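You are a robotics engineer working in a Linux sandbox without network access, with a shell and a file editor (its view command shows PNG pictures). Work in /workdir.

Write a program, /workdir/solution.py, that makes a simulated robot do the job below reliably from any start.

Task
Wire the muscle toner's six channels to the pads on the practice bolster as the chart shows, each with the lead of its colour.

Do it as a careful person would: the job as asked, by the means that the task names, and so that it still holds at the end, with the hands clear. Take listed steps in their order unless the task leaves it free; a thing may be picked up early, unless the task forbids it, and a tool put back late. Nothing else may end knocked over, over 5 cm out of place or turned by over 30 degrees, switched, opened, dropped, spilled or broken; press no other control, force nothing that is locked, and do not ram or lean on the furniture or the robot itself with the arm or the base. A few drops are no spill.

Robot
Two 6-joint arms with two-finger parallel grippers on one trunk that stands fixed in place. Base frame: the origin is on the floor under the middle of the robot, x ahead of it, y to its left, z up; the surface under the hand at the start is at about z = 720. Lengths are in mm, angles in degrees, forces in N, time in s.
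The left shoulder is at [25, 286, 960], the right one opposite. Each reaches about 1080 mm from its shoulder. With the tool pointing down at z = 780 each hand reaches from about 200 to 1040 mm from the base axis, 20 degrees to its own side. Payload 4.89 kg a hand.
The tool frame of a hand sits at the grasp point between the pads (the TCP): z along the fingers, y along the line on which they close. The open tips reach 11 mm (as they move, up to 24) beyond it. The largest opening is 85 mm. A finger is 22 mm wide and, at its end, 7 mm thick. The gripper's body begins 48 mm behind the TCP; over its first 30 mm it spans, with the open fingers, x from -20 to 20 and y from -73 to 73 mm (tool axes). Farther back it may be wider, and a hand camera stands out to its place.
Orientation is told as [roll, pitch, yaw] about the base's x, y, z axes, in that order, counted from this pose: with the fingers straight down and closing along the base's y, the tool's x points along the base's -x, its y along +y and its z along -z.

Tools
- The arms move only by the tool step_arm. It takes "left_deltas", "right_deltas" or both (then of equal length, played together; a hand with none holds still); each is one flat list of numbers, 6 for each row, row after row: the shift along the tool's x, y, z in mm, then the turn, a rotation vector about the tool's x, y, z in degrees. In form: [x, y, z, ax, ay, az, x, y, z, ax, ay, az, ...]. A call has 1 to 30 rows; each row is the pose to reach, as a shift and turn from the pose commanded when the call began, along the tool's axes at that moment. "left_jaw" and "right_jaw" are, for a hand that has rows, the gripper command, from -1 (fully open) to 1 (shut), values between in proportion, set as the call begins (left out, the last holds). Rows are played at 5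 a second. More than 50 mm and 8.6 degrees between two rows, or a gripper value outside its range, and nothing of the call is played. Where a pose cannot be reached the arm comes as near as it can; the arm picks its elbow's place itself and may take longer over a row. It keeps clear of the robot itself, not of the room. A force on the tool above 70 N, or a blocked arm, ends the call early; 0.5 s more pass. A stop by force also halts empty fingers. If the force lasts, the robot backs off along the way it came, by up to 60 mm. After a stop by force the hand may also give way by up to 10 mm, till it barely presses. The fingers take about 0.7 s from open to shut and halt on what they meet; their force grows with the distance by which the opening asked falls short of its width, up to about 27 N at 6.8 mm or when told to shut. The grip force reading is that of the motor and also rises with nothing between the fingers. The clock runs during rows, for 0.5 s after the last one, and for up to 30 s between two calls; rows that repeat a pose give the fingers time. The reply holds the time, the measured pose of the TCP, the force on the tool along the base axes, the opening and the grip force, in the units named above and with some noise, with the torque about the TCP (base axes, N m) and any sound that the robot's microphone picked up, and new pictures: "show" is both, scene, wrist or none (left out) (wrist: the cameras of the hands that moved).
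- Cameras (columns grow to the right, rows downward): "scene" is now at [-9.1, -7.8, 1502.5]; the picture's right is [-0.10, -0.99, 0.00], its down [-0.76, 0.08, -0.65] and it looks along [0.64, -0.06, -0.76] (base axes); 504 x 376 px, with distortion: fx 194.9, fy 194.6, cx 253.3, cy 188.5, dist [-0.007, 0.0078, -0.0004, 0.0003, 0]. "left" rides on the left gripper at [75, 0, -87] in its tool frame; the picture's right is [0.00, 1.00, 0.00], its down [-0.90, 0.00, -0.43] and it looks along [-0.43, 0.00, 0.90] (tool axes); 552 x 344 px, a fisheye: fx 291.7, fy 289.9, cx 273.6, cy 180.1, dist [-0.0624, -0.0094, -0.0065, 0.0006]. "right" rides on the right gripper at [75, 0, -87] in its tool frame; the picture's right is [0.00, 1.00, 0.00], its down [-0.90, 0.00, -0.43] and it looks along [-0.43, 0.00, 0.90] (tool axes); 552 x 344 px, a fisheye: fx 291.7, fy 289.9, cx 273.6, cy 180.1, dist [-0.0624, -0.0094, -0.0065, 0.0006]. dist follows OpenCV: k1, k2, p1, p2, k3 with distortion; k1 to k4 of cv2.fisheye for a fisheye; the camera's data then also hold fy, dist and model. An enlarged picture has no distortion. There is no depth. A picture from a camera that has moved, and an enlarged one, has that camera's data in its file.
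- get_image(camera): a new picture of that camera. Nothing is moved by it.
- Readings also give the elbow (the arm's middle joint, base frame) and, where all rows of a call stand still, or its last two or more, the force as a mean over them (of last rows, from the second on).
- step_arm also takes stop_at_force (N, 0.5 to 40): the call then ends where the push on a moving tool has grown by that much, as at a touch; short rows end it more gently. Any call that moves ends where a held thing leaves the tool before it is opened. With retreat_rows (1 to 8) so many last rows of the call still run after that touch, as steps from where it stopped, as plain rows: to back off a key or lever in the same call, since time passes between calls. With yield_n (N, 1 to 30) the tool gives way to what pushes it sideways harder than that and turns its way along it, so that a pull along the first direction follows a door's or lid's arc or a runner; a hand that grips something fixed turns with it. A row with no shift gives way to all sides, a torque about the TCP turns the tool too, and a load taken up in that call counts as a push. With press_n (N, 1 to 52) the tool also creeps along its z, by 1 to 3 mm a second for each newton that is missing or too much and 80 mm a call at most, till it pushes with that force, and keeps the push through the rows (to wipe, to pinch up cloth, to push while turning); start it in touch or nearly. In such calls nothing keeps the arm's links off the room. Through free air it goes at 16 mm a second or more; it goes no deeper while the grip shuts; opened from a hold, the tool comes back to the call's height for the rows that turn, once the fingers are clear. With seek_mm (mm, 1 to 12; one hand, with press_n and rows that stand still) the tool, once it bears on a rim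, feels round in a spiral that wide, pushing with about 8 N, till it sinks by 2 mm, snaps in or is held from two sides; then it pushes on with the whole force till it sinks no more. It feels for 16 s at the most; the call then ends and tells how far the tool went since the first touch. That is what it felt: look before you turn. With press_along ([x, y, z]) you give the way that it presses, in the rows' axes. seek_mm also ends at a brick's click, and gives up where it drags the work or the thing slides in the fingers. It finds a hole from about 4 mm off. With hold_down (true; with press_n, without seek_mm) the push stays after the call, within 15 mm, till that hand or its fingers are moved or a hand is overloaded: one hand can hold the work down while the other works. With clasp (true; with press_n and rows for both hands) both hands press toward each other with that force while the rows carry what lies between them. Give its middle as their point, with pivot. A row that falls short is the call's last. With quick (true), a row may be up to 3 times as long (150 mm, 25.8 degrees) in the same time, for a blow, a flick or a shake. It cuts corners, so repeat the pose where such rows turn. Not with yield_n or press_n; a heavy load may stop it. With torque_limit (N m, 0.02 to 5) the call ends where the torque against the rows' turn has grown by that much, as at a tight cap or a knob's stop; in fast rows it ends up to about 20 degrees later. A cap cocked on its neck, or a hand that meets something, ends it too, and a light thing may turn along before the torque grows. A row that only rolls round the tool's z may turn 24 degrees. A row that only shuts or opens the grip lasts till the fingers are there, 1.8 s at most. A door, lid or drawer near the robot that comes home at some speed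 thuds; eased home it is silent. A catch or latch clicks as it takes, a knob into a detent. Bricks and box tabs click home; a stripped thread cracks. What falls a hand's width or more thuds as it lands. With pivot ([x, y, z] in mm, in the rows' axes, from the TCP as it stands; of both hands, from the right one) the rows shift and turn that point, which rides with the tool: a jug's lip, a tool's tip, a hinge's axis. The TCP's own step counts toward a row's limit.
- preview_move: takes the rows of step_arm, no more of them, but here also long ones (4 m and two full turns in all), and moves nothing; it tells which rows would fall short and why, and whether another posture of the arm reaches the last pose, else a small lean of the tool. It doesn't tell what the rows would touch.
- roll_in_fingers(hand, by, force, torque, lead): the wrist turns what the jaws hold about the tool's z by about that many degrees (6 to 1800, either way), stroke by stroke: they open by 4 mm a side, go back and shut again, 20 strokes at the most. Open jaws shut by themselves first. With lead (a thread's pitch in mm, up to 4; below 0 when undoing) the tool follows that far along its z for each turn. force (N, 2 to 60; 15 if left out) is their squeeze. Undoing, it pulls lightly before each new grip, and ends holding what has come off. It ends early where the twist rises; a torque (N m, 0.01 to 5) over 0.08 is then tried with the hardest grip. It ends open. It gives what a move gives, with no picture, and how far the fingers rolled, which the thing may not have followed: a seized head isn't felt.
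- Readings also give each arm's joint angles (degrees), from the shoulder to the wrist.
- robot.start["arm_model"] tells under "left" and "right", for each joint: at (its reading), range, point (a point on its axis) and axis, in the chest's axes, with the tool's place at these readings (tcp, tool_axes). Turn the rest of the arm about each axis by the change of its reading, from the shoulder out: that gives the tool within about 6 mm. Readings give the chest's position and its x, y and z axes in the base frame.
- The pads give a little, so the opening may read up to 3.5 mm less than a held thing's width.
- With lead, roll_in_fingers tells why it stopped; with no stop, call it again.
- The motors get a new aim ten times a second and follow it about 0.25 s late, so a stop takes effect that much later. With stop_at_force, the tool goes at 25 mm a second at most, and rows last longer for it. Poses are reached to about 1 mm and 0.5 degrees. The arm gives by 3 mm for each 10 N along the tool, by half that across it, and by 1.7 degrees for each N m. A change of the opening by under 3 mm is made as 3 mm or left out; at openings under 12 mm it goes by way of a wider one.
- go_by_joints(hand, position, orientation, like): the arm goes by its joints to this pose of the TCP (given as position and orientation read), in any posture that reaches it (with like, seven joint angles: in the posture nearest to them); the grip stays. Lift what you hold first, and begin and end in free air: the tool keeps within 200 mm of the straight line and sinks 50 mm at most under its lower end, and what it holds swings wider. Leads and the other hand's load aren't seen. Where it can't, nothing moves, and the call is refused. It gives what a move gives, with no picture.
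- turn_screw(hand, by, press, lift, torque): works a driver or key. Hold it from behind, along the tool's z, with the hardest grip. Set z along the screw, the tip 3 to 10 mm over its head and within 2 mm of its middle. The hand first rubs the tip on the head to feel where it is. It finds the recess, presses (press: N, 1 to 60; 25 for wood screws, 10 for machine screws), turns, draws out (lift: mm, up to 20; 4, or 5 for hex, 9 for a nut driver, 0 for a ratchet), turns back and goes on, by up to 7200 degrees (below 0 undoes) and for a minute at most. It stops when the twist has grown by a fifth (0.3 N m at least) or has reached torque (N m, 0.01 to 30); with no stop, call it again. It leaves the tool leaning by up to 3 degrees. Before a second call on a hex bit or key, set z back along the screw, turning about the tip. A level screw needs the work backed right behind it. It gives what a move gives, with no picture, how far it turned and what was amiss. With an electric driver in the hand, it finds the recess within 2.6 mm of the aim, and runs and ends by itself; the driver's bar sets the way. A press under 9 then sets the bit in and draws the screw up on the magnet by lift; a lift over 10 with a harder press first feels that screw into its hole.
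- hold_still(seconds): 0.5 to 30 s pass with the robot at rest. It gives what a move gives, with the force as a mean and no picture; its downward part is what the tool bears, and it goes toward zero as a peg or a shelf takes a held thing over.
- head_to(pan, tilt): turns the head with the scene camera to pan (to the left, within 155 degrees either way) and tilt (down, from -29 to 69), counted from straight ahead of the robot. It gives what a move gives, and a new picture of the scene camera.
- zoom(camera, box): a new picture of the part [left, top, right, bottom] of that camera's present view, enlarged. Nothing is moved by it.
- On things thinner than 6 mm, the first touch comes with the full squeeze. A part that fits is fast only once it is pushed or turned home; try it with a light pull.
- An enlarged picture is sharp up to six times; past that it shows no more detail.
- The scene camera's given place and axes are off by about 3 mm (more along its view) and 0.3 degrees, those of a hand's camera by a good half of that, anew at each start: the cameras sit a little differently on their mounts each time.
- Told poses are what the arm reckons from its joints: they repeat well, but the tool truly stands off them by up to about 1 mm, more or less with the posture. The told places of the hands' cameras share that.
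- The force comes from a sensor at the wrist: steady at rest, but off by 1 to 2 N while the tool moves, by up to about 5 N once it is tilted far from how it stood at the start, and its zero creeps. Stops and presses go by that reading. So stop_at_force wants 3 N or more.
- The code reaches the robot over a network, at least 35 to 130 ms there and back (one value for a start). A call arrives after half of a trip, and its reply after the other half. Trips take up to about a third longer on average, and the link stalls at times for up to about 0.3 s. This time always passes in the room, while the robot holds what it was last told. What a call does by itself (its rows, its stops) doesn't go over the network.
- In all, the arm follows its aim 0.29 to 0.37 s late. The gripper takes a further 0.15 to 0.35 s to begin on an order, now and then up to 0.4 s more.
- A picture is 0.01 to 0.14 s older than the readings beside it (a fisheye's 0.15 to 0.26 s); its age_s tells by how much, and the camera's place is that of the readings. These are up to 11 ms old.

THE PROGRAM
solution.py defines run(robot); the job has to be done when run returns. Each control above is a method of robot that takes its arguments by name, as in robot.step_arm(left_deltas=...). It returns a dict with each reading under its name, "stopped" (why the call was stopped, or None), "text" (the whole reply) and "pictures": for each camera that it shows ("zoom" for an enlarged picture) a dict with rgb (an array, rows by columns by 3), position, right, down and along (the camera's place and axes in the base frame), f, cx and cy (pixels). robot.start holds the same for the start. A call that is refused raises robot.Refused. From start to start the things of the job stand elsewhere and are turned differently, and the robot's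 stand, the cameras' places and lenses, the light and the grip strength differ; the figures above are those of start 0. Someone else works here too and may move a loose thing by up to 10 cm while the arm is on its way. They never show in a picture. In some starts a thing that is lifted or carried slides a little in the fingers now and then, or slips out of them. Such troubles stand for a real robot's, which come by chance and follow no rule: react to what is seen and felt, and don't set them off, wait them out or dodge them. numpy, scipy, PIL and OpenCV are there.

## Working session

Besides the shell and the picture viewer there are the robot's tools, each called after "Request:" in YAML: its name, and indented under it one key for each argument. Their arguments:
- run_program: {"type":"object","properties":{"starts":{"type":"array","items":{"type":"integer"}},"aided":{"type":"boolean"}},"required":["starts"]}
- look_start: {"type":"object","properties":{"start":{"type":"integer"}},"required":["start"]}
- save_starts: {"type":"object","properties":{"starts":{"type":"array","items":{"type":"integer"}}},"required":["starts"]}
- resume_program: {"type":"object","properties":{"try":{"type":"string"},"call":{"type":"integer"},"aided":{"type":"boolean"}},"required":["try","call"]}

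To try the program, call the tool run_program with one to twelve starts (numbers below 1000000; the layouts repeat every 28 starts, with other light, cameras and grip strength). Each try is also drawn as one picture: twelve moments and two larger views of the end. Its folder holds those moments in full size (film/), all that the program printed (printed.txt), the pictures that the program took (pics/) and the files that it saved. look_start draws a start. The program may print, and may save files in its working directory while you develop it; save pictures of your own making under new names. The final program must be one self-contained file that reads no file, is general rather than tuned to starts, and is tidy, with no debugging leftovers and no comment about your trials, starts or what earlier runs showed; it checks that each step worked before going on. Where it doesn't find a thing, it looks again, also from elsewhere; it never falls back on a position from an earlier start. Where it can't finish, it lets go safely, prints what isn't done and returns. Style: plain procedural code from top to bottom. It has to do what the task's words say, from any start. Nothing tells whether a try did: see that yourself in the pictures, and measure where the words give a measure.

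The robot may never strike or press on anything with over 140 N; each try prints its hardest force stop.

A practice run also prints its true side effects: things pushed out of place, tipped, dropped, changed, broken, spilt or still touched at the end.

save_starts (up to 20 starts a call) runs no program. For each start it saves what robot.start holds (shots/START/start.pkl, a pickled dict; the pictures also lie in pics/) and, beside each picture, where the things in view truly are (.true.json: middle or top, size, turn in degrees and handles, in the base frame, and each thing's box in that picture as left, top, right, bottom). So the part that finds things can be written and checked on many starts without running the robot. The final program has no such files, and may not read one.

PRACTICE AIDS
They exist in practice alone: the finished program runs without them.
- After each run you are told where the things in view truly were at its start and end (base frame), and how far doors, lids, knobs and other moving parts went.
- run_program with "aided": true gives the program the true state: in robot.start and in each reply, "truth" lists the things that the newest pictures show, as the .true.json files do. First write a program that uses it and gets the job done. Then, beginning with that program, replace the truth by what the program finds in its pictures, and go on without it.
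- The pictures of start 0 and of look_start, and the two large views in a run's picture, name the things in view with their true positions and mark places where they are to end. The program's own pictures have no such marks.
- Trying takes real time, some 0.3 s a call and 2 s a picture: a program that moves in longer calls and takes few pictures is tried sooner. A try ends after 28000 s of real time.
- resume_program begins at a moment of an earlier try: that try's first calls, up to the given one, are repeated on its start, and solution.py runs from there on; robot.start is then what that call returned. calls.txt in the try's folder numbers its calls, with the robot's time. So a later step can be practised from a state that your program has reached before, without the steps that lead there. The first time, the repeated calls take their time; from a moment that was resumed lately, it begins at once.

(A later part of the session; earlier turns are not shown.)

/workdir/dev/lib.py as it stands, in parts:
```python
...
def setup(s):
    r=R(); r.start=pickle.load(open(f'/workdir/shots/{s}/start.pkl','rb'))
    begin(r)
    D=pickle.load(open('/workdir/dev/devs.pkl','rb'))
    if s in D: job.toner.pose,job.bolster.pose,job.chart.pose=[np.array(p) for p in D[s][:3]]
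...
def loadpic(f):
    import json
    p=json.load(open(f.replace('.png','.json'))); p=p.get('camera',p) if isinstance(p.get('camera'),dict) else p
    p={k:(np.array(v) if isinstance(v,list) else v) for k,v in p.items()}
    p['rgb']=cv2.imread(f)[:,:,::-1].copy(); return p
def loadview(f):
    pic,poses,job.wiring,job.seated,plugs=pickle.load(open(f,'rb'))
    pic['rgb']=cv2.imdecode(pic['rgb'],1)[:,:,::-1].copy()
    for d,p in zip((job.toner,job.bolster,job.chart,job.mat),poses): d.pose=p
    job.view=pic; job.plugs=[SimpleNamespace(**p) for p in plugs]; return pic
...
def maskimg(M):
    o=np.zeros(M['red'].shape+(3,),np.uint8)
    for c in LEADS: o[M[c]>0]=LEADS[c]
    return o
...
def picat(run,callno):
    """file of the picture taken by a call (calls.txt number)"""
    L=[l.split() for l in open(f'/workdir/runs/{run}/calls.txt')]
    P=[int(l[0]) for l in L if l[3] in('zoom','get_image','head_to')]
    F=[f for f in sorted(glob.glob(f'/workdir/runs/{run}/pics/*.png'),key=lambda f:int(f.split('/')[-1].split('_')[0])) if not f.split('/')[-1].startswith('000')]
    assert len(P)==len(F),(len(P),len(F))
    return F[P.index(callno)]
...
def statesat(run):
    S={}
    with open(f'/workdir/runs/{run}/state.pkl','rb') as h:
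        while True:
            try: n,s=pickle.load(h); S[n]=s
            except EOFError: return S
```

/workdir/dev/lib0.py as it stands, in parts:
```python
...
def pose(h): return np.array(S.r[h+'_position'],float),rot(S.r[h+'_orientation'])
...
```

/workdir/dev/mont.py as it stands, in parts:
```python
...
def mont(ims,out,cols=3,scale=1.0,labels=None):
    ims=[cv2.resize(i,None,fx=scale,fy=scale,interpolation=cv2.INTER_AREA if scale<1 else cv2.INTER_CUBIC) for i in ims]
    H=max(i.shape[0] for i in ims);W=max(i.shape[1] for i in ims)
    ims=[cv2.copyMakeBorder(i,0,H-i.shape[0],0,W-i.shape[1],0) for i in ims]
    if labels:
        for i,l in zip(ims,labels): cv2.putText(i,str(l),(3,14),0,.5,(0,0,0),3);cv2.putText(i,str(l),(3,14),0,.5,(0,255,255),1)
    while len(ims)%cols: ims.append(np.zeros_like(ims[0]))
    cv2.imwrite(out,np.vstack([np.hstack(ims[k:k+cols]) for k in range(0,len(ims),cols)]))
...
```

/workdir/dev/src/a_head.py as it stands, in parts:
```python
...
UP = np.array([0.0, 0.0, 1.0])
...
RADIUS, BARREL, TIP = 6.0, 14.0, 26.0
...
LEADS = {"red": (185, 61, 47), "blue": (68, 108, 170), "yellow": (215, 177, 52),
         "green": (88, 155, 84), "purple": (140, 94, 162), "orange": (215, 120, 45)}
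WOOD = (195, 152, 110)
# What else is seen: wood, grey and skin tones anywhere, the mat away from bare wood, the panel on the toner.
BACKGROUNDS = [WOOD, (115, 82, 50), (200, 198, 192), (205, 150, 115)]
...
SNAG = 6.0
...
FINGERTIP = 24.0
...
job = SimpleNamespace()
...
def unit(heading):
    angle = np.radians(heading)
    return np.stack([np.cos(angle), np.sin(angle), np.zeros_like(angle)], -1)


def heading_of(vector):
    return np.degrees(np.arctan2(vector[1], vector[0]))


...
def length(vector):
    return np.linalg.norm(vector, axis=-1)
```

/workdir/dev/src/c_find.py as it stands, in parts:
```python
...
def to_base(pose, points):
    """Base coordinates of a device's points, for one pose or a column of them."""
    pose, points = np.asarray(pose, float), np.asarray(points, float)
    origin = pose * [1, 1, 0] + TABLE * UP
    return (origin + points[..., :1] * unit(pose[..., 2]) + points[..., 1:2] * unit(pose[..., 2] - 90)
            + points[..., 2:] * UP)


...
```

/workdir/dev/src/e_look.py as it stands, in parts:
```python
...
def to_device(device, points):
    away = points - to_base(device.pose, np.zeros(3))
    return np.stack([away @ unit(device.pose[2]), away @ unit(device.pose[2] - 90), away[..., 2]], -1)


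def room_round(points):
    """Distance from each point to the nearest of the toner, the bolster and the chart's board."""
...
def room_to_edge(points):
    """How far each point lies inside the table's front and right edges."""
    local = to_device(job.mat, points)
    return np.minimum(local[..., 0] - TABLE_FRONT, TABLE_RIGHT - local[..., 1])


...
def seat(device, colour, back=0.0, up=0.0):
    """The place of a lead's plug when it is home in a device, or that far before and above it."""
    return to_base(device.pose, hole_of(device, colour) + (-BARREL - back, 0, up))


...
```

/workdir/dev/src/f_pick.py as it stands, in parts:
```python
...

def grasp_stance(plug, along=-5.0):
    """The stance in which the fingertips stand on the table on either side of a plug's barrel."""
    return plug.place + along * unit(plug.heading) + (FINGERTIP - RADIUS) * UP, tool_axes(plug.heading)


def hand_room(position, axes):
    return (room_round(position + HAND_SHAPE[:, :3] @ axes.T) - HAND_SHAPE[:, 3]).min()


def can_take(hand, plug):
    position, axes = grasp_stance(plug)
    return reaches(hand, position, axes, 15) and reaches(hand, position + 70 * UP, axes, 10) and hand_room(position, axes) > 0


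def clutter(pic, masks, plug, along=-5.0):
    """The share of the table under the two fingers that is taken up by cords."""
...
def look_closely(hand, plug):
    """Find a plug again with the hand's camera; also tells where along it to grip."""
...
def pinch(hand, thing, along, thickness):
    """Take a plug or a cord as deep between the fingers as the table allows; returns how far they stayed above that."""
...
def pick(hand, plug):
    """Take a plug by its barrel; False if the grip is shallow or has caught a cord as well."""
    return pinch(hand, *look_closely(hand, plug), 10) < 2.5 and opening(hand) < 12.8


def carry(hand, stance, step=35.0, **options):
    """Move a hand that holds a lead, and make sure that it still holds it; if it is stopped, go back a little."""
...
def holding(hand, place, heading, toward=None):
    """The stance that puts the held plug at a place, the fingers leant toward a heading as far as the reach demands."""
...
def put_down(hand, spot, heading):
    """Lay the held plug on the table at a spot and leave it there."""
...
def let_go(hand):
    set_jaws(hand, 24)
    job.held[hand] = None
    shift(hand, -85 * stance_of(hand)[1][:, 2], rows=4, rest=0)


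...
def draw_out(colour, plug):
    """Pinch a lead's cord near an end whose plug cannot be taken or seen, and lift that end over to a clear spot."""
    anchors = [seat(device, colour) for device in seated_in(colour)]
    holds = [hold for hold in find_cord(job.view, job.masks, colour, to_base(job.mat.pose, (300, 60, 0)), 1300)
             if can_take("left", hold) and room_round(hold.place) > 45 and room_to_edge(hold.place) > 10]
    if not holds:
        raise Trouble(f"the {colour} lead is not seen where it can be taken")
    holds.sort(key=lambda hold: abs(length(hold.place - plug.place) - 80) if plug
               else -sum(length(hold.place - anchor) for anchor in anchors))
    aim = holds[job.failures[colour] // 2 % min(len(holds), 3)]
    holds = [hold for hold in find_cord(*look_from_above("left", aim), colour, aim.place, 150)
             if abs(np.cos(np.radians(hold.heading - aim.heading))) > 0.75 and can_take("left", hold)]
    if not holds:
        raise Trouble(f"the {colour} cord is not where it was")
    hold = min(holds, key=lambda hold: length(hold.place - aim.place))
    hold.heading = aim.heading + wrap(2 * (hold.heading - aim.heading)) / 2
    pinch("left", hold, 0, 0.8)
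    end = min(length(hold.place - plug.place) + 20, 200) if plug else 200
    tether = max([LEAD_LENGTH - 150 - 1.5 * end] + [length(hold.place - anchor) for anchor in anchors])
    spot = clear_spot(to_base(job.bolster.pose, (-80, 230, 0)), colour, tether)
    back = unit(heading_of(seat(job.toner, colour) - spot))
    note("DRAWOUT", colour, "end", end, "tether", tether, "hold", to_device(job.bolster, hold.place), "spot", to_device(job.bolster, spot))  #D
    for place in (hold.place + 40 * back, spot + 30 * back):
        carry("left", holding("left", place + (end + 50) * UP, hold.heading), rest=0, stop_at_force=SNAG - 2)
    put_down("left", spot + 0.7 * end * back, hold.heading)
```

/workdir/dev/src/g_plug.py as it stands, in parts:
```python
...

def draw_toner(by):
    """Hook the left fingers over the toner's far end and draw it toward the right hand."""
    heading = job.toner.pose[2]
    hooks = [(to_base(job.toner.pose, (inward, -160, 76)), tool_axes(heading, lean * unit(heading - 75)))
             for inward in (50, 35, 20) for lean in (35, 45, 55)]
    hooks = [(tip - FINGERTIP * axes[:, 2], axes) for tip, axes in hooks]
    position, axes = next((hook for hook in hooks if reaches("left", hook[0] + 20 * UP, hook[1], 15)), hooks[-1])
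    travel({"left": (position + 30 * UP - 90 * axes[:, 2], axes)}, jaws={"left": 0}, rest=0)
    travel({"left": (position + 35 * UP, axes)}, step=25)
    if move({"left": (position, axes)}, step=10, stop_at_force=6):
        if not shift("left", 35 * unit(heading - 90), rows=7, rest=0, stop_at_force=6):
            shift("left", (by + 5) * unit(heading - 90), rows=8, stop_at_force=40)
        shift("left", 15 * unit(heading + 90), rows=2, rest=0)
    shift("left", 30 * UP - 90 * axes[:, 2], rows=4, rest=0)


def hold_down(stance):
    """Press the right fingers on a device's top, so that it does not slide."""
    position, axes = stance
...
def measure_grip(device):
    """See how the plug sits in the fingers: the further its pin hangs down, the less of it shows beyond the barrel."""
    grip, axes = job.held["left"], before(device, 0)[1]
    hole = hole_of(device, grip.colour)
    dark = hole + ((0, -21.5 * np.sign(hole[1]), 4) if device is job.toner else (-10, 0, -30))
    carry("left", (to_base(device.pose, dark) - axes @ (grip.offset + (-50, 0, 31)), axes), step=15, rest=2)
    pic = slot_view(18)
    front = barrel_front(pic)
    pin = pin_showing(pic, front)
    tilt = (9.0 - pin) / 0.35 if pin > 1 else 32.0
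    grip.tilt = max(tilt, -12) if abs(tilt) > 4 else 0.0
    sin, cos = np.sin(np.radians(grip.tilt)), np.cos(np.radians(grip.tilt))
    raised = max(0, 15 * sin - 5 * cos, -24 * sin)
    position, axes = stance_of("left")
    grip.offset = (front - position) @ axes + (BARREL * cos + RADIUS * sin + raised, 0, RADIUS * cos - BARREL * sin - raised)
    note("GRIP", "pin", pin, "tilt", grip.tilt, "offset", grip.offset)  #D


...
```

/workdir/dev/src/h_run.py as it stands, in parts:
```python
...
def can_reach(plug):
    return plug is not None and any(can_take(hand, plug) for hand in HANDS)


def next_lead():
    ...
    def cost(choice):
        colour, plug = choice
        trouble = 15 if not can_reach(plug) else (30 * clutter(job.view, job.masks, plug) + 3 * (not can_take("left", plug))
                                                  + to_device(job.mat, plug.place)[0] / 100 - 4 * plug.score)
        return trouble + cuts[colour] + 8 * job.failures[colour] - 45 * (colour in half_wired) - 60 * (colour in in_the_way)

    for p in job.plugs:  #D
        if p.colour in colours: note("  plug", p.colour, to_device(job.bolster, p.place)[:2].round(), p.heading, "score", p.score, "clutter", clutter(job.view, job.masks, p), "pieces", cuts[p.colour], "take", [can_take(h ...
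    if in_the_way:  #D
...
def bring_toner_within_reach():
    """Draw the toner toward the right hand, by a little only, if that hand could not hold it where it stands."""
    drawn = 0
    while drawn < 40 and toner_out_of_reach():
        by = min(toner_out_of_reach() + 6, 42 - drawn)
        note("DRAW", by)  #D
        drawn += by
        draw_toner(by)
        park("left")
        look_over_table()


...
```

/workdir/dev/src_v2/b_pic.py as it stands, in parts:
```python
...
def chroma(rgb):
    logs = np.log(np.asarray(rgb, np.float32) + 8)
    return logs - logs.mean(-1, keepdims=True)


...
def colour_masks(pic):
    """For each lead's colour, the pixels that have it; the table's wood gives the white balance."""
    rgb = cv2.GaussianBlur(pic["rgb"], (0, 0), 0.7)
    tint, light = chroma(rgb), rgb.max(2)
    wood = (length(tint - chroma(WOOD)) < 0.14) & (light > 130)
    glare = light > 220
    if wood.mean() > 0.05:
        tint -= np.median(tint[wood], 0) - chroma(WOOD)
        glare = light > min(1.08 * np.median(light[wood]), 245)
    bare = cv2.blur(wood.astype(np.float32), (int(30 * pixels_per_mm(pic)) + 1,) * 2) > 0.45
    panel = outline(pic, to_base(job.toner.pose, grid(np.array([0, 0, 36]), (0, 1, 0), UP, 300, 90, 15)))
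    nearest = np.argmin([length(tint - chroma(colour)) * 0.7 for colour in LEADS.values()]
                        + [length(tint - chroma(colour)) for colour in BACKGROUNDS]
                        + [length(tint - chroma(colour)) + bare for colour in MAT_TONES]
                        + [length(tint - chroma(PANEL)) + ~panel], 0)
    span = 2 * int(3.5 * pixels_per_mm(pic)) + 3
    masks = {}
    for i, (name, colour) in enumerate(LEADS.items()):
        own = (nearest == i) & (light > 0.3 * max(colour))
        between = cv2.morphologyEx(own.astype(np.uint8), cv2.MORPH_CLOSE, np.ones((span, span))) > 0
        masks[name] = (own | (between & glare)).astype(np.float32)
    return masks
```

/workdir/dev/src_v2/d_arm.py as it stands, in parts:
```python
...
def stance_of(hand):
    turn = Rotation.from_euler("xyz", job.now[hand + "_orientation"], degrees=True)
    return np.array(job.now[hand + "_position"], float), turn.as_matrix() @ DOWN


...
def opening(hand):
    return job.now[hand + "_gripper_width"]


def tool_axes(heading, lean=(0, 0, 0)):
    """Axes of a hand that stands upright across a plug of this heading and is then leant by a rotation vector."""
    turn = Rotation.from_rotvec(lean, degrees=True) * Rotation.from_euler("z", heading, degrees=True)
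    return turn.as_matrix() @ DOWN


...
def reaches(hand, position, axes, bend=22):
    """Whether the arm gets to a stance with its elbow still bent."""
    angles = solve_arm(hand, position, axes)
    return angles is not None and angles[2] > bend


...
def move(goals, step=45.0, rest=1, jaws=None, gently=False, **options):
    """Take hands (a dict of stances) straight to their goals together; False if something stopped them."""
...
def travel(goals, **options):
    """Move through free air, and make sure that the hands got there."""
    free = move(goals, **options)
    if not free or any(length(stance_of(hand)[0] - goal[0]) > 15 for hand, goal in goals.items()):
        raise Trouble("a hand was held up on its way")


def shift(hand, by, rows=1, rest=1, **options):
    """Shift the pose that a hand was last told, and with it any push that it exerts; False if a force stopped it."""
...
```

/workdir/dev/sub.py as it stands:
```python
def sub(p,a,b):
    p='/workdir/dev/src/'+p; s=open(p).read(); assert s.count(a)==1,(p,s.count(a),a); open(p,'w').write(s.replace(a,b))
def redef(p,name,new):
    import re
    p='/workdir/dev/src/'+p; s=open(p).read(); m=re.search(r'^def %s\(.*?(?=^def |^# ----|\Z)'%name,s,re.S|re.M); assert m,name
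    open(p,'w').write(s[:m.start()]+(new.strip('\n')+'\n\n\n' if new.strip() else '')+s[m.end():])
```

```bash
cd /workdir; python - <<'P'
exec(open('dev/sub.py').read())
redef('g_plug.py','draw_toner','''
def draw_toner(by):
    """Hook the left fingers over the toner's far end and draw it toward the right hand."""
    heading = job.toner.pose[2]
    axes = tool_axes(heading, 55 * unit(heading - 75))
    hooks = [to_base(job.toner.pose, (30, along, 76)) - FINGERTIP * axes[:, 2] for along in range(-180, -155, 5)]
    position = next((hook for hook in hooks if reaches("left", hook + 20 * UP, axes, 15)), hooks[-1])
    travel({"left": (position + 30 * UP - 90 * axes[:, 2], axes)}, jaws={"left": 0}, rest=0)
    travel({"left": (position + 35 * UP, axes)}, step=25)
    for further in (0, 10, 20):
        if move({"left": (position + further * unit(heading + 90), axes)}, step=10, stop_at_force=6):
            if not shift("left", 55 * unit(heading - 90), rows=11, rest=0, stop_at_force=6):
                shift("left", (by + 5) * unit(heading - 90), rows=8, stop_at_force=40)
            shift("left", 15 * unit(heading + 90), rows=2, rest=0)
            break
        shift("left", 12 * UP + 10 * unit(heading + 90), rows=2)
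    shift("left", 30 * UP - 90 * axes[:, 2], rows=4, rest=0)
''')
redef('f_pick.py','grasp_stance','''
def grasp_stance(plug, along=-5.0):
    """The stance in which the fingertips stand on the table on either side of a plug, leant away from a near device."""
    tips = plug.place + along * unit(plug.heading) - RADIUS * UP
    leant = [tool_axes(plug.heading, lean * unit(plug.heading)) for lean in (0, 15, -15)]
    return max(((tips - FINGERTIP * axes[:, 2], axes) for axes in leant), key=lambda stance: min(hand_room(*stance), 0))
''')
sub('f_pick.py','''    return pinch(hand, *look_closely(hand, plug), 10) < 2.5 and opening(hand) < 12.8''','''    return pinch(hand, *look_closely(hand, plug), 10) < 2.5 and opening(hand) < 12.8 and upright(stance_of(hand))''')
sub('f_pick.py','''def hand_room(''','''def upright(stance):
    return stance[1][2, 2] < -0.99


def hand_room(''')
sub('h_run.py','''        trouble = 15 if not can_reach(plug) else (30 * clutter(job.view, job.masks, plug) + 3 * (not can_take("left", plug))
                                                  + to_device(job.mat, plug.place)[0] / 100 - 4 * plug.score)
''','''        trouble = 15
        if can_reach(plug):
            awkward = not can_take("left", plug) or not upright(grasp_stance(plug))
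            trouble = (30 * clutter(job.view, job.masks, plug) + 3 * awkward + to_device(job.mat, plug.place)[0] / 100
                       - 4 * plug.score)
''')
sub('g_plug.py','(9.0 - pin)','(8.6 - pin)')
P
grep -n "DRAWOUT" -A14 runs/034*/log.txt | cut -c1-200 | head -90; ls runs | tail
```

```text
runs/034_start11/log.txt:96:145#70 DRAWOUT blue end 135.33 tether 450.7 hold [-83.3, 33.5, 6.0] spot [-40.7, -254.1, 0.0]
runs/034_start11/log.txt-97-152#71   move left [666.0, 180.0, 930.0] off [-0.4, 1.2, 0.1] [-0.0, 0.0, 50.0] F [-0.1, 0.1, -0.2] w 3.0 j7 59.2 
runs/034_start11/log.txt-98-164#72   move left [875.0, 370.0, 924.0] off [-0.8, 0.4, -0.1] [0.0, -0.0, 50.0] F [-0.8, 0.1, 0.3] w 3.0 j7 44.4 
runs/034_start11/log.txt-99-168#73   move left [939.0, 384.0, 874.0] off [0.1, -0.0, 0.2] [0.0, -0.0, 50.0] F [-1.0, 0.0, 0.0] w 2.2 j7 43.4 
runs/034_start11/log.txt-100-170#74   move left [939.0, 384.0, 761.0] off [0.1, -0.1, -0.2] [-0.0, 0.0, 50.0] F [-0.1, 0.5, 0.4] w 2.2 j7 43.8 
runs/034_start11/log.txt-101-171#75   shift left [-0.0, -0.0, -20.0] at [938.5, 384.5, 754.4] F [-3.7, 1.3, 3.3] w 2.2 stopped in row 4 (left hand): the force on the tool passed its limit at 70 N (the
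runs/034_start11/log.txt-102-173#76   shift left [0.0, 0.0, 0.0] at [938.9, 385.2, 754.5] F [-3.0, 2.8, 0.4] w 24.4 
runs/034_start11/log.txt-103-174#77   shift left [-1.0, 1.6, 85.0] at [938.6, 385.2, 839.7] F [-0.4, 0.2, 0.3] w 24.4 
runs/034_start11/log.txt-104-177#78   shift left [-0.8, 1.5, 100.0] at [937.5, 386.2, 938.8] F [-0.1, 0.7, 0.5] w 24.4 
runs/034_start11/log.txt-105-180#79   move left [430.0, 440.0, 980.0] off [1.1, -2.1, 1.4] [0.0, 0.0, -45.0] F [-0.1, 0.1, 0.0] w 24.4 j7 -68.7 
runs/034_start11/log.txt-106-180#85 fit toner [978.2, 345.8, -45.3] by [0.3, -0.3, 0.0] score 0.5
runs/034_start11/log.txt-107-180#85 fit bolster [712.8, 142.9, -40.3] by [0.0, 0.0, 0.0] score 0.64
runs/034_start11/log.txt-108-180#85 fit chart [1003.8, 40.4, -38.3] by [0.3, 0.0, 0.0] score 0.46
runs/034_start11/log.txt-109-180#85 seats [10.0]
runs/034_start11/log.txt-110-180#85   plug red [182.0, 295.0] 140.0 score 0.87 clutter 0.2 pieces 1.0 take [1.0, 1.0] cost 6.88
--
runs/034_start11/log.txt:252:400#191 DRAWOUT green end 200.0 tether 529.05 hold [-80.1, 204.1, 6.0] spot [-77.1, 204.5, 0.0]
runs/034_start11/log.txt-253-410#192   move left [553.0, 63.0, 995.0] off [-0.0, -0.1, 0.5] [0.0, 0.0, 40.0] F [0.1, 0.3, -0.5] w 8.1 j7 63.2 
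runs/034_start11/log.txt-254-411#193   move left [547.0, 55.0, 989.0] off [-0.5, -0.4, 0.5] [0.0, 0.0, 40.0] F [0.8, 0.7, -0.1] w 8.1 j7 64.2 
runs/034_start11/log.txt-255-418#194   move left [637.0, 118.0, 874.0] off [1.3, -0.1, 0.8] [-0.0, -0.0, 40.0] F [-0.5, -0.3, 0.3] w 8.1 j7 55.3 
runs/034_start11/log.txt-256-419#195   move left [637.0, 118.0, 761.0] off [-0.7, -0.2, -1.2] [0.0, -0.0, 40.0] F [0.1, 0.4, 0.8] w 8.1 j7 55.8 
runs/034_start11/log.txt-257-421#196   shift left [-0.0, -0.0, -20.0] at [635.9, 117.7, 750.1] F [-0.3, 1.1, 0.3] w 8.1 stopped in row 4 (left hand): the force on the tool passed its limit at 70 N (th
runs/034_start11/log.txt-258-423#197   shift left [0.0, 0.0, 0.0] at [633.8, 119.3, 751.6] F [-9.5, 5.6, 5.3] w 22.9 
runs/034_start11/log.txt-259-424#198   shift left [-2.3, 1.2, 85.0] at [635.0, 118.4, 835.5] F [-0.1, 0.2, -0.4] w 24.1 
runs/034_start11/log.txt-260-425#199   shift left [-1.3, 0.5, 100.0] at [633.5, 119.5, 935.2] F [0.2, 0.5, -0.3] w 24.1 
runs/034_start11/log.txt-261-428#200   move left [430.0, 440.0, 980.0] off [-0.5, -1.1, -0.5] [-0.0, 0.0, -45.0] F [0.1, -0.4, -0.2] w 24.1 j7 -69.1 
runs/034_start11/log.txt-262-428#206 fit toner [978.2, 345.7, -45.3] by [-0.3, 0.0, 0.0] score 0.49
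runs/034_start11/log.txt-263-428#206 fit bolster [713.8, 141.9, -40.1] by [0.9, -0.9, 0.3] score 0.64
runs/034_start11/log.txt-264-428#206 fit chart [1003.8, 40.4, -38.3] by [0.3, 0.0, 0.0] score 0.46
runs/034_start11/log.txt-265-428#206 seats [10.0, 10.0, 10.0]
runs/034_start11/log.txt-266-428#206   plug red [179.0, 296.0] 140.0 score 0.86 clutter 0.2 pieces 1.0 take [1.0, 1.0] cost 6.88
--
runs/034_start11/log.txt:285:459#216 DRAWOUT green end 200.0 tether 210.0 hold [-50.2, -184.4, 6.0] spot [-33.5, -318.0, 0.0]
runs/034_start11/log.txt-286-466#217   move left [821.0, 285.0, 997.0] off [-9.2, 10.3, -77.8] [-0.0, -0.0, 100.0] F [1.3, 1.2, -1.9] w 4.8 j7 99.5 stopped in row 5 (left hand): the force on the tool 
runs/034_start11/log.txt-287-468#218   shift left [-2.6, 2.6, -19.7] at [808.4, 298.3, 900.4] F [0.1, 0.7, 0.9] w 4.8 
runs/034_start11/log.txt-288-468#218 TROUBLE green the left hand was held up on its way
runs/034_start11/log.txt-289-470#220   move left [520.0, 39.0, 786.0] off [263.6, 236.5, 102.5] [-0.0, -0.0, 78.0] F [2.7, 1.7, -2.6] w 4.8 j7 79.3 stopped in row 4 (left hand): the force on the tool 
runs/034_start11/log.txt-290-472#221   shift left [13.7, 13.0, 6.5] at [796.7, 288.1, 895.4] F [-0.2, 0.1, 0.0] w 4.8 
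runs/034_start11/log.txt-291-478#222   shift left [-0.0, -0.0, -144.0] at [796.9, 288.0, 752.1] F [0.0, 0.8, 1.4] w 4.8 
runs/034_start11/log.txt-292-480#223   shift left [0.0, 0.0, 0.0] at [796.9, 288.0, 752.1] F [0.1, 0.7, 1.1] w 23.7 
runs/034_start11/log.txt-293-482#224   shift left [-0.5, -0.3, 85.0] at [796.4, 288.4, 836.7] F [-0.2, 0.2, 0.0] w 23.7 
runs/034_start11/log.txt-294-483#225   shift left [-0.6, -0.4, 100.0] at [795.6, 287.2, 936.2] F [0.6, 0.7, -0.1] w 23.7 
runs/034_start11/log.txt-295-487#226   move left [430.0, 440.0, 980.0] off [-0.5, -1.0, -0.1] [-0.0, -0.0, -45.0] F [1.2, 0.6, 0.4] w 23.7 j7 -69.0 
runs/034_start11/log.txt-296-487#232 fit toner [978.6, 345.7, -45.3] by [0.3, 0.0, 0.0] score 0.49
runs/034_start11/log.txt-297-487#232 fit bolster [713.8, 141.6, -40.2] by [0.0, -0.3, -0.2] score 0.64
runs/034_start11/log.txt-298-487#232 fit chart [1003.8, 40.4, -38.3] by [0.0, 0.0, 0.0] score 0.46
runs/034_start11/log.txt-299-487#232 seats [10.0, 10.0, 10.0]
--
runs/034_start11/log.txt:319:511#242 DRAWOUT green end 200.0 tether 210.0 hold [-55.3, -208.3, 6.0] spot [-39.8, -254.4, 0.0]
runs/034_start11/log.txt-320-515#243   move left [845.0, 329.0, 995.0] off [-25.8, 5.3, -147.1] [-0.0, 0.0, 40.0] F [3.4, 0.9, -1.4] w 3.0 j7 36.6 stopped in row 3 (left hand): the force on the tool c
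runs/034_start11/log.txt-321-517#244   shift left [-3.8, 0.8, -19.6] at [815.0, 334.9, 829.3] F [0.5, 0.8, 1.0] w 3.0 
runs/034_start11/log.txt-322-517#244 TROUBLE green the left hand was held up on its way
runs/034_start11/log.txt-323-518#246   move left [520.0, 38.0, 874.0] off [288.1, 287.0, -44.6] [-0.0, -0.0, 34.0] F [3.8, 1.2, -1.6] w 3.0 j7 31.5 stopped in row 2 (left hand): the force on the tool 
runs/034_start11/log.txt-324-520#247   shift left [6.7, 9.5, -0.1] at [814.1, 335.1, 829.5] F [0.4, 0.4, 0.6] w 3.0 
runs/034_start11/log.txt-325-524#248   shift left [-0.0, -0.0, -80.5] at [813.6, 335.4, 749.2] F [-0.2, 0.4, 0.9] w 3.0 
runs/034_start11/log.txt-326-526#249   shift left [0.0, 0.0, 0.0] at [813.5, 335.4, 749.2] F [0.2, 0.7, 0.8] w 23.7 
runs/034_start11/log.txt-327-527#250   shift left [-0.2, 0.2, 85.0] at [813.9, 335.4, 834.1] F [1.0, 0.4, 0.6] w 23.7 
runs/034_start11/log.txt-328-529#251   shift left [-0.3, 0.2, 100.0] at [814.4, 335.0, 933.9] F [0.5, 0.6, 0.6] w 23.7 
runs/034_start11/log.txt-329-532#252   move left [430.0, 440.0, 980.0] off [-0.9, -1.3, -0.8] [0.0, -0.0, -45.0] F [0.4, -0.3, 0.4] w 23.7 j7 -69.2 
runs/034_start11/log.txt-330-532#258 fit toner [978.2, 345.7, -45.3] by [-0.3, 0.0, 0.0] score 0.49
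runs/034_start11/log.txt-331-532#258 fit bolster [713.8, 141.6, -40.2] by [0.0, 0.0, 0.0] score 0.65
runs/034_start11/log.txt-332-532#258 fit chart [1003.8, 40.4, -38.3] by [0.0, 0.0, 0.0] score 0.46
runs/034_start11/log.txt-333-532#258 seats [10.0, 10.0, 10.0]
--
runs/034_start11/log.txt:353:557#268 DRAWOUT green end 200.0 tether 210.0 hold [-56.9, -214.8, 6.0] spot [-39.8, -254.4, 0.0]
runs/034_start11/log.txt-354-561#269   move left [848.0, 334.0, 995.0] off [-27.6, 5.7, -160.1] [-0.0, 0.0, 50.0] F [3.2, 0.6, -1.9] w 2.2 j7 45.9 stopped in row 3 (left hand): the force on the tool c
runs/034_start11/log.txt-355-562#270   shift left [-3.5, 0.6, -19.7] at [816.6, 339.8, 815.3] F [0.3, 0.2, 1.0] w 2.2 
runs/034_start11/log.txt-356-562#270 TROUBLE green the left hand was held up on its way
runs/034_start11/log.txt-357-564#272   move left [520.0, 39.0, 874.0] off [289.0, 293.0, -58.7] [-0.0, -0.0, 45.0] F [4.7, 1.0, -1.8] w 2.2 j7 41.2 stopped in row 2 (left hand): the force on the tool 
runs/034_start11/log.txt-358-566#273   shift left [7.1, 8.0, -0.1] at [815.7, 340.4, 815.9] F [0.0, 0.0, 0.1] w 2.2 
runs/034_start11/log.txt-359-569#274   shift left [-0.0, -0.0, -66.8] at [816.1, 340.2, 749.3] F [-0.2, 0.3, 0.7] w 2.2 
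runs/034_start11/log.txt-360-571#275   shift left [0.0, 0.0, 0.0] at [815.7, 340.2, 749.2] F [-0.2, 0.4, 0.6] w 24.4 
runs/034_start11/log.txt-361-572#276   shift left [-0.2, 0.2, 85.0] at [815.7, 340.4, 833.4] F [0.1, -0.2, -0.4] w 24.4 
runs/034_start11/log.txt-362-574#277   shift left [-0.4, 0.4, 100.0] at [815.2, 340.3, 933.8] F [0.1, -0.2, -0.1] w 24.4 
runs/034_start11/log.txt-363-577#278   move left [430.0, 440.0, 980.0] off [-0.7, -0.3, 0.5] [-0.0, -0.0, -45.0] F [0.9, 0.4, 0.7] w 24.4 j7 -69.6 
runs/034_start11/log.txt-364-577#284 fit toner [978.6, 345.7, -45.3] by [0.3, 0.0, 0.0] score 0.49
runs/034_start11/log.txt-365-577#284 fit bolster [714.1, 141.6, -40.2] by [0.3, 0.0, 0.0] score 0.65
runs/034_start11/log.txt-366-577#284 fit chart [1003.5, 40.4, -38.3] by [-0.3, 0.0, 0.0] score 0.46
runs/034_start11/log.txt-367-577#284 seats [10.0, 10.0, 10.0]
--
runs/034_start2/log.txt:120:192#99 DRAWOUT green end 82.09 tether 463.61 hold [-131.8, 151.6, 6.0] spot [-108.8, 153.4, 0.0]
runs/034_start2/log.txt-121-197#100   move left [580.0, 178.0, 877.0] off [0.2, 0.4, -0.6] [0.0, 0.0, 50.0] F [0.5, -0.2, -0.5] w 3.2 j7 61.2 
runs/034_start2/log.txt-122-199#101   move left [587.0, 154.0, 871.0] off [-0.3, -0.3, 0.5] [0.0, 0.0, 50.0] F [0.5, 0.5, 0.3] w 3.2 j7 63.5 
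runs/034_start2/log.txt-123-203#102   move left [609.0, 170.0, 784.0] off [0.2, 0.7, -0.6] [0.0, 0.0, 50.0] F [0.4, -0.2, 0.3] w 3.2 j7 61.8 
runs/034_start2/log.txt-124-205#103   move left [609.0, 170.0, 761.0] off [0.6, -0.2, 0.7] [-0.0, -0.0, 50.0] F [0.2, 0.2, 0.5] w 3.2 j7 61.5 
runs/034_start2/log.txt-125-206#104   shift left [-0.0, -0.0, -20.0] at [609.7, 169.9, 744.4] F [0.4, 0.6, 1.6] w 3.2 stopped in row 4 (left hand): the force on the tool changed by as much as was aske
runs/034_start2/log.txt-126-208#105   shift left [0.0, 0.0, 0.0] at [608.9, 169.9, 744.0] F [0.4, 0.0, -0.1] w 24.0 
runs/034_start2/log.txt-127-210#106   shift left [-0.3, 0.1, 85.0] at [608.9, 169.9, 828.7] F [0.5, 0.4, -0.5] w 24.0 
runs/034_start2/log.txt-128-211#107   shift left [-0.4, 0.1, 100.0] at [608.4, 169.6, 929.2] F [0.0, 0.0, -0.2] w 24.0 
runs/034_start2/log.txt-129-214#108   move left [430.0, 440.0, 980.0] off [-0.8, -1.0, 1.0] [0.0, 0.0, -45.0] F [0.2, -0.6, -0.4] w 24.0 j7 -68.9 
029_start5
029_start6
029_start8
029_start9
030_start9
031_start9
032_start10
033_start10
034_start11
034_start2
```

```bash
cd /workdir; python - <<'P'
exec(open('dev/sub.py').read())
sub('f_pick.py','''room_round(hold.place) > 45 and room_to_edge(hold.place) > 10]''','''room_round(hold.place) > 45 and room_to_edge(hold.place) > 10
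             and (plug is None or length(hold.place - plug.place) < 220)]''')
sub('f_pick.py','''    back = unit(heading_of(seat(job.toner, colour) - spot))
''','''    ways = unit(heading_of(seat(job.toner, colour) - spot) + np.array([0, 30, -30, 60, -60, 90, -90]))
    trail = max(spot + 0.7 * end * ways, key=lambda place: min(room_round(place), room_to_edge(place) + 30, 50))
''')
sub('f_pick.py','''    for place in (hold.place + 40 * back, spot + 30 * back):
        carry("left", holding("left", place + (end + 50) * UP, hold.heading), rest=0, stop_at_force=SNAG - 2)
    put_down("left", spot + 0.7 * end * back, hold.heading)
''','''    aloft = max(end + 30, 120) * UP
    for place in (hold.place + 40 * ways[0] + aloft, spot + 0.2 * (trail - spot) + aloft, trail + 55 * UP):
        carry("left", holding("left", place, hold.heading), rest=0, stop_at_force=SNAG - 2)
    let_go("left")
''')
P
grep -n "SEARCH" runs/034*/log.txt | cut -c1-200; cat dev/t_col.py; cat dev/mont.py
```

```text
runs/034_start11/log.txt:239:381#179 SEARCH green
runs/034_start11/log.txt:241:383#181 SEARCH green [499.8, 22.4, -136.0, 8.7]
runs/034_start2/log.txt:255:390#201 SEARCH yellow
runs/034_start2/log.txt:257:393#203 SEARCH yellow
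runs/034_start2/log.txt:259:395#205 SEARCH yellow
runs/034_start2/log.txt:261:398#207 SEARCH yellow
import sys; sys.path.insert(0,'dev')
from geo import load
from mont import mont
exec(open('dev/src/a_head.py').read()+open('dev/src/b_pic.py').read())
def paint(p):
    m=colour_masks(p); o=(p['rgb'].mean(2,keepdims=True)*[.3,.3,.3]).astype(np.uint8)
    for n,c in zip(LEADS,[(255,0,0),(40,90,255),(255,255,0),(0,255,0),(255,0,255),(255,140,0)]): o[m[n]>0]=c
    return o[...,::-1].copy()
if __name__=='__main__':
    ims=[]
    for s in (3,7,9,16):
        L=load(f'011_start{s}')
        ims+=[paint(L[k][1]) for k in (3,8,12)]
    ims=[i[:420] for i in ims]
    mont(ims,'v/a.png',3,.9)
import sys,cv2,numpy as np
def mont(ims,out,cols=3,scale=1.0,labels=None):
    ims=[cv2.resize(i,None,fx=scale,fy=scale,interpolation=cv2.INTER_AREA if scale<1 else cv2.INTER_CUBIC) for i in ims]
    H=max(i.shape[0] for i in ims);W=max(i.shape[1] for i in ims)
    ims=[cv2.copyMakeBorder(i,0,H-i.shape[0],0,W-i.shape[1],0) for i in ims]
    if labels:
        for i,l in zip(ims,labels): cv2.putText(i,str(l),(3,14),0,.5,(0,0,0),3);cv2.putText(i,str(l),(3,14),0,.5,(0,255,255),1)
    while len(ims)%cols: ims.append(np.zeros_like(ims[0]))
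    cv2.imwrite(out,np.vstack([np.hstack(ims[k:k+cols]) for k in range(0,len(ims),cols)]))
if __name__=='__main__':
    out,cols,scale=sys.argv[1],int(sys.argv[2]),float(sys.argv[3])
    mont([cv2.imread(f) for f in sys.argv[4:]],out,cols,scale,[f.split('/')[-1] for f in sys.argv[4:]])
```

```bash
cd /workdir; cat > dev/x.py <<'P'
exec(open('/workdir/dev/lib.py').read())
setup(2)
run='034_start2'; S=statesat(run)
fs=sorted(glob.glob(f'runs/{run}/view_*.pkl')); loadview(fs[2])
ims=[]
for c in (201,203):
    p=loadpic(picat(run,c)); M=colour_masks(p)
    ims+=[p['rgb'][:,:,::-1].copy(),maskimg(M)[:,:,::-1].copy()]
    print(np.percentile(p['rgb'].max(2),[10,50,90,99]))
mont(ims,'v/a.png',2,1.3)
P
python dev/x.py
```

```text
[ 35. 172. 225. 236.]
[ 35. 186. 231. 248.]
```

View /workdir/v/a.png

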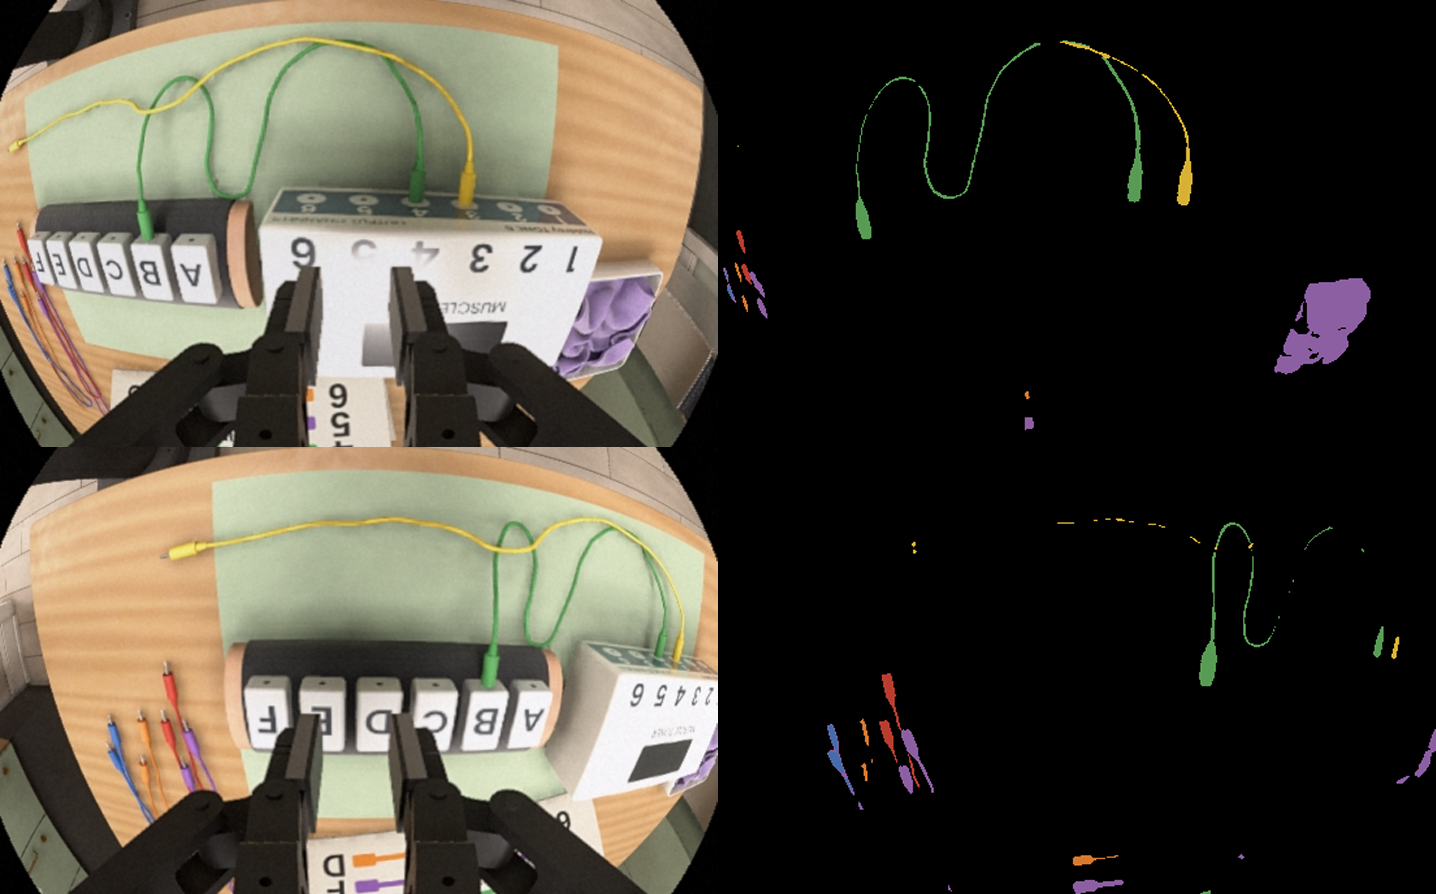

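```bash
cd /workdir; cp dev/src/b_pic.py /tmp/b_old.py; python - <<'P'
exec(open('dev/sub.py').read())
sub('a_head.py','''WOOD = (195, 152, 110)
''','''# The lightest two as they look where they glare.
GLARING = {"yellow": (238, 226, 122), "orange": (245, 168, 88)}
WOOD = (195, 152, 110)
''')
sub('b_pic.py','''    nearest = np.argmin([length(tint - chroma(colour)) * 0.7 for colour in LEADS.values()]
''','''    misfits = {name: length(tint - chroma(colour)) * 0.7 for name, colour in LEADS.items()}
    for name, colour in GLARING.items():
        misfits[name] = np.minimum(misfits[name], length(tint - chroma(colour)) + ~glare)
    nearest = np.argmin(list(misfits.values())
''')
P
cat > dev/x.py <<'P'
exec(open('/workdir/dev/lib.py').read())
new=colour_masks
exec(open('/tmp/b_old.py').read()); old=colour_masks
res=[]
import os
for run in ['034_start2','034_start11','029_start4','029_start5','029_start6','029_start8','029_start9','029_start10']:
    s=int(run.split('start')[1])
    try: setup(s)
    except Exception: setup(0)
    fs=sorted(glob.glob(f'runs/{run}/view_*.pkl')); loadview(fs[1])
    F=[f for f in sorted(glob.glob(f'runs/{run}/pics/*_left.png'))]
    for f in F[1::2]:
        p=loadpic(f); a=old(p); b=new(p)
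        d=sum((b[c]>a[c]).sum() for c in LEADS)
        res.append((d,f,p['rgb'],maskimg(a),maskimg(b)))
    for f in fs[0:1]:
        p=loadview(f); a=old(p); b=new(p)
        print(run,'view',[(c,int(a[c].sum()),int(b[c].sum())) for c in ('yellow','orange')])
res.sort(key=lambda r:-r[0])
print([r[0] for r in res][:40],len(res))
ims=[];lab=[]
for r in res[:3]+res[8:10]:
    ims+=[x[:,:,::-1].copy() for x in r[2:]]; lab+=[r[1][5:]]*3
mont(ims,'v/a.png',3,0.9,lab)
P
python dev/x.py
```

```text
034_start2 view [('yellow', 2407, 3679), ('orange', 2831, 4687)]
034_start11 view [('yellow', 2467, 2779), ('orange', 2985, 4350)]
029_start4 view [('yellow', 3034, 3220), ('orange', 3595, 4752)]
029_start5 view [('yellow', 2829, 3786), ('orange', 3597, 5559)]
029_start6 view [('yellow', 2130, 3060), ('orange', 3393, 4058)]
029_start8 view [('yellow', 3192, 3416), ('orange', 3848, 5074)]
029_start9 view [('yellow', 2804, 2967), ('orange', 3480, 4718)]
029_start10 view [('yellow', 4162, 4391), ('orange', 5426, 9608)]
[np.int64(3939), np.int64(1506), np.int64(1431), np.int64(1392), np.int64(1233), np.int64(1157), np.int64(1033), np.int64(910), np.int64(848), np.int64(838), np.int64(837), np.int64(835), np.int64(802), np.int64(754), np.int64(719), np.int64(704), np.int64(642), np.int64(630), np.int64(611), np.int64(607), np.int64(578), np.int64(575), np.int64(554), np.int64(550), np.int64(517), np.int64(503), np.int64(502), np.int64(500), np.int64(481), np.int64(450), np.int64(429), np.int64(426), np.int64(411), np.int64(398), np.int64(381), np.int64(380), np.int64(379), np.int64(371), np.int64(365), np.int64(362)] 149
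```

View /workdir/v/a.png

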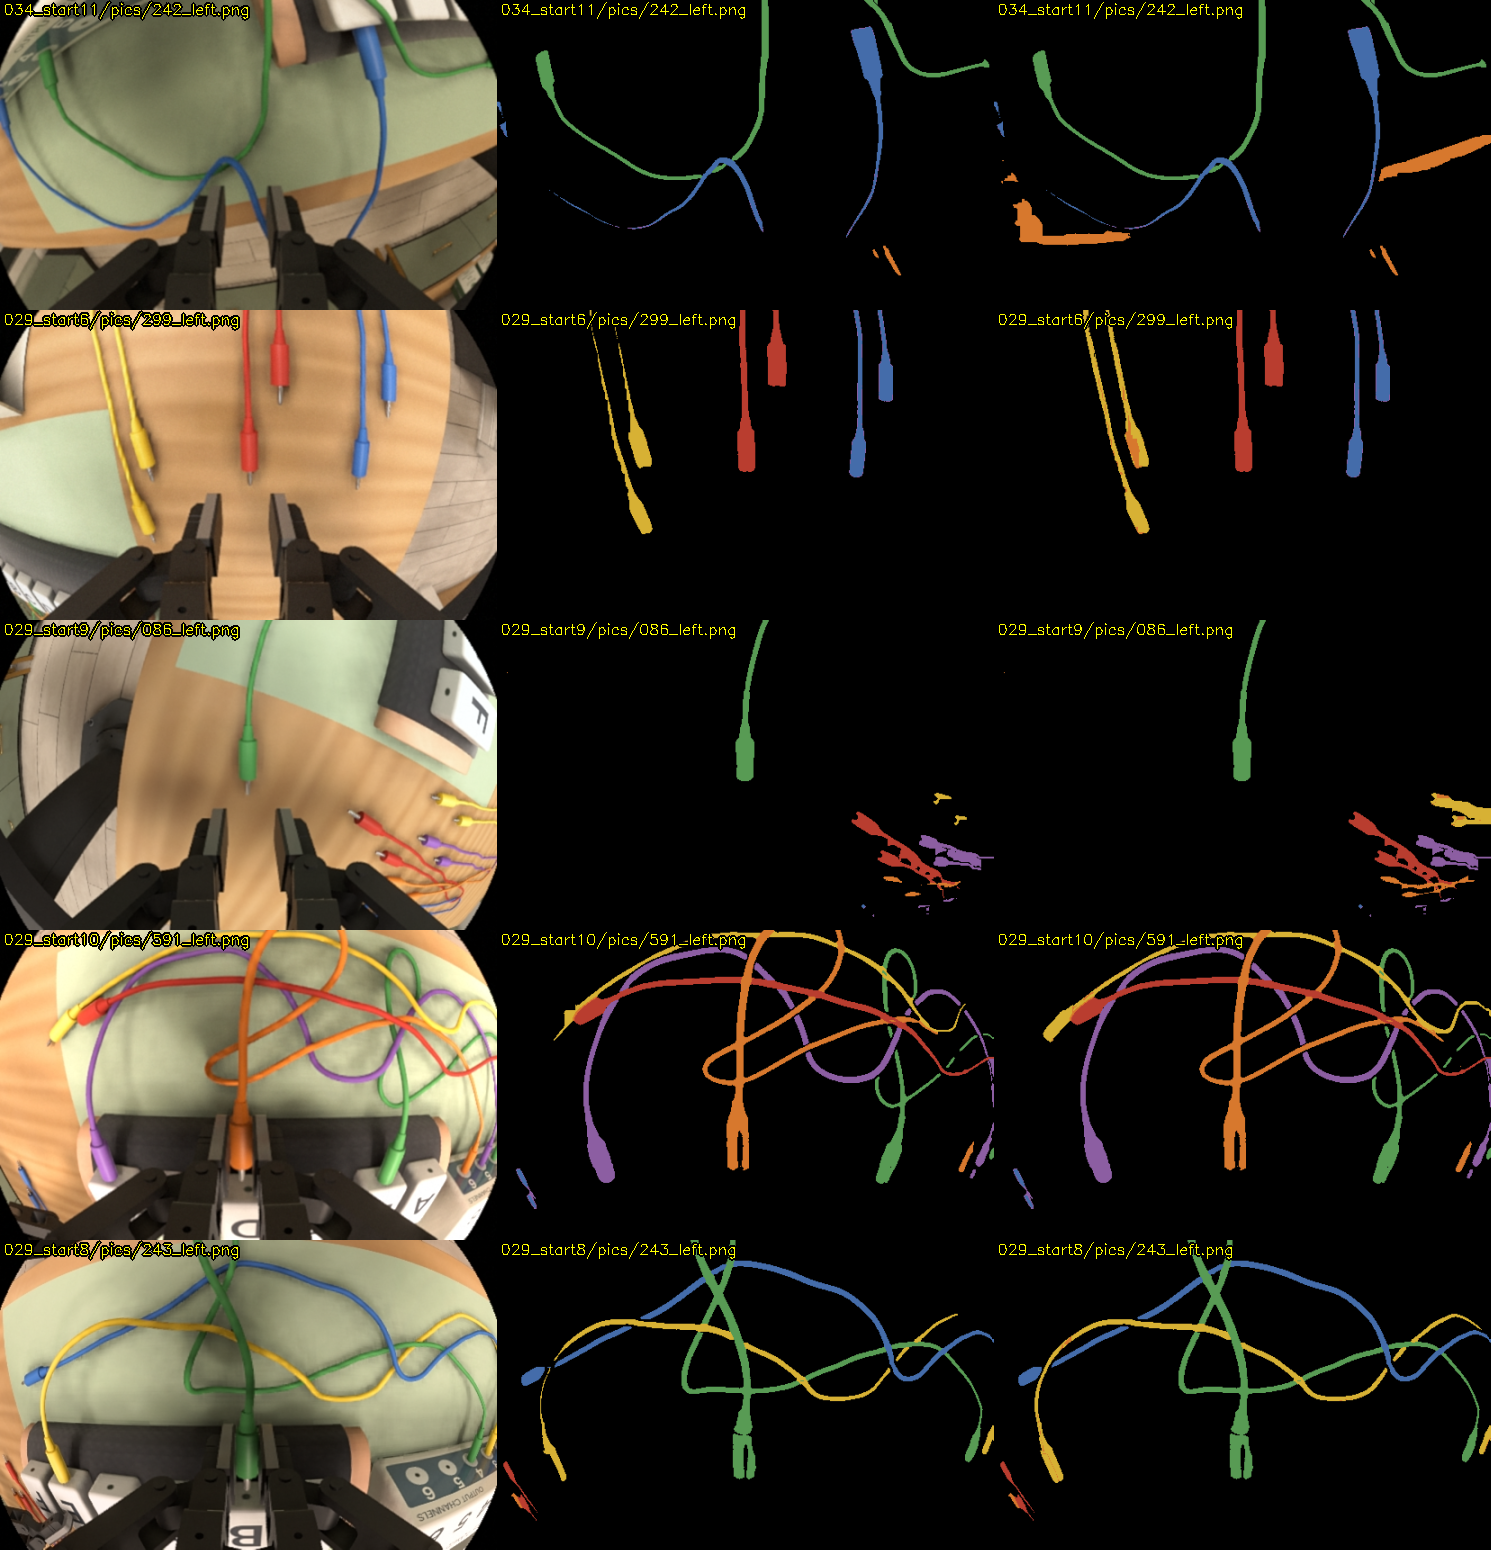

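```bash
cd /workdir; python - <<'P'
exec(open('dev/sub.py').read())
sub('a_head.py','''# The lightest two as they look where they glare.
GLARING = {"yellow": (238, 226, 122), "orange": (245, 168, 88)}
''','''GLARING_YELLOW = (238, 226, 122)
''')
sub('b_pic.py','''    for name, colour in GLARING.items():
        misfits[name] = np.minimum(misfits[name], length(tint - chroma(colour)) + ~glare)
''','''    misfits["yellow"] = np.minimum(misfits["yellow"], length(tint - chroma(GLARING_YELLOW)) + (light < 215))
''')
P
python dev/x.py
```

```text
034_start2 view [('yellow', 2407, 4348), ('orange', 2831, 2831)]
034_start11 view [('yellow', 2467, 2573), ('orange', 2985, 2985)]
029_start4 view [('yellow', 3034, 3385), ('orange', 3595, 3595)]
029_start5 view [('yellow', 2829, 4222), ('orange', 3597, 3597)]
029_start6 view [('yellow', 2130, 3596), ('orange', 3393, 3393)]
029_start8 view [('yellow', 3192, 3684), ('orange', 3848, 3848)]
029_start9 view [('yellow', 2804, 3074), ('orange', 3480, 3480)]
029_start10 view [('yellow', 4162, 4424), ('orange', 5426, 5426)]
[np.int64(1106), np.int64(1091), np.int64(1003), np.int64(995), np.int64(961), np.int64(955), np.int64(946), np.int64(944), np.int64(828), np.int64(783), np.int64(740), np.int64(731), np.int64(725), np.int64(708), np.int64(704), np.int64(697), np.int64(694), np.int64(691), np.int64(688), np.int64(664), np.int64(652), np.int64(631), np.int64(628), np.int64(625), np.int64(583), np.int64(583), np.int64(581), np.int64(569), np.int64(552), np.int64(533), np.int64(521), np.int64(516), np.int64(508), np.int64(497), np.int64(477), np.int64(476), np.int64(468), np.int64(466), np.int64(442), np.int64(436)] 149
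```

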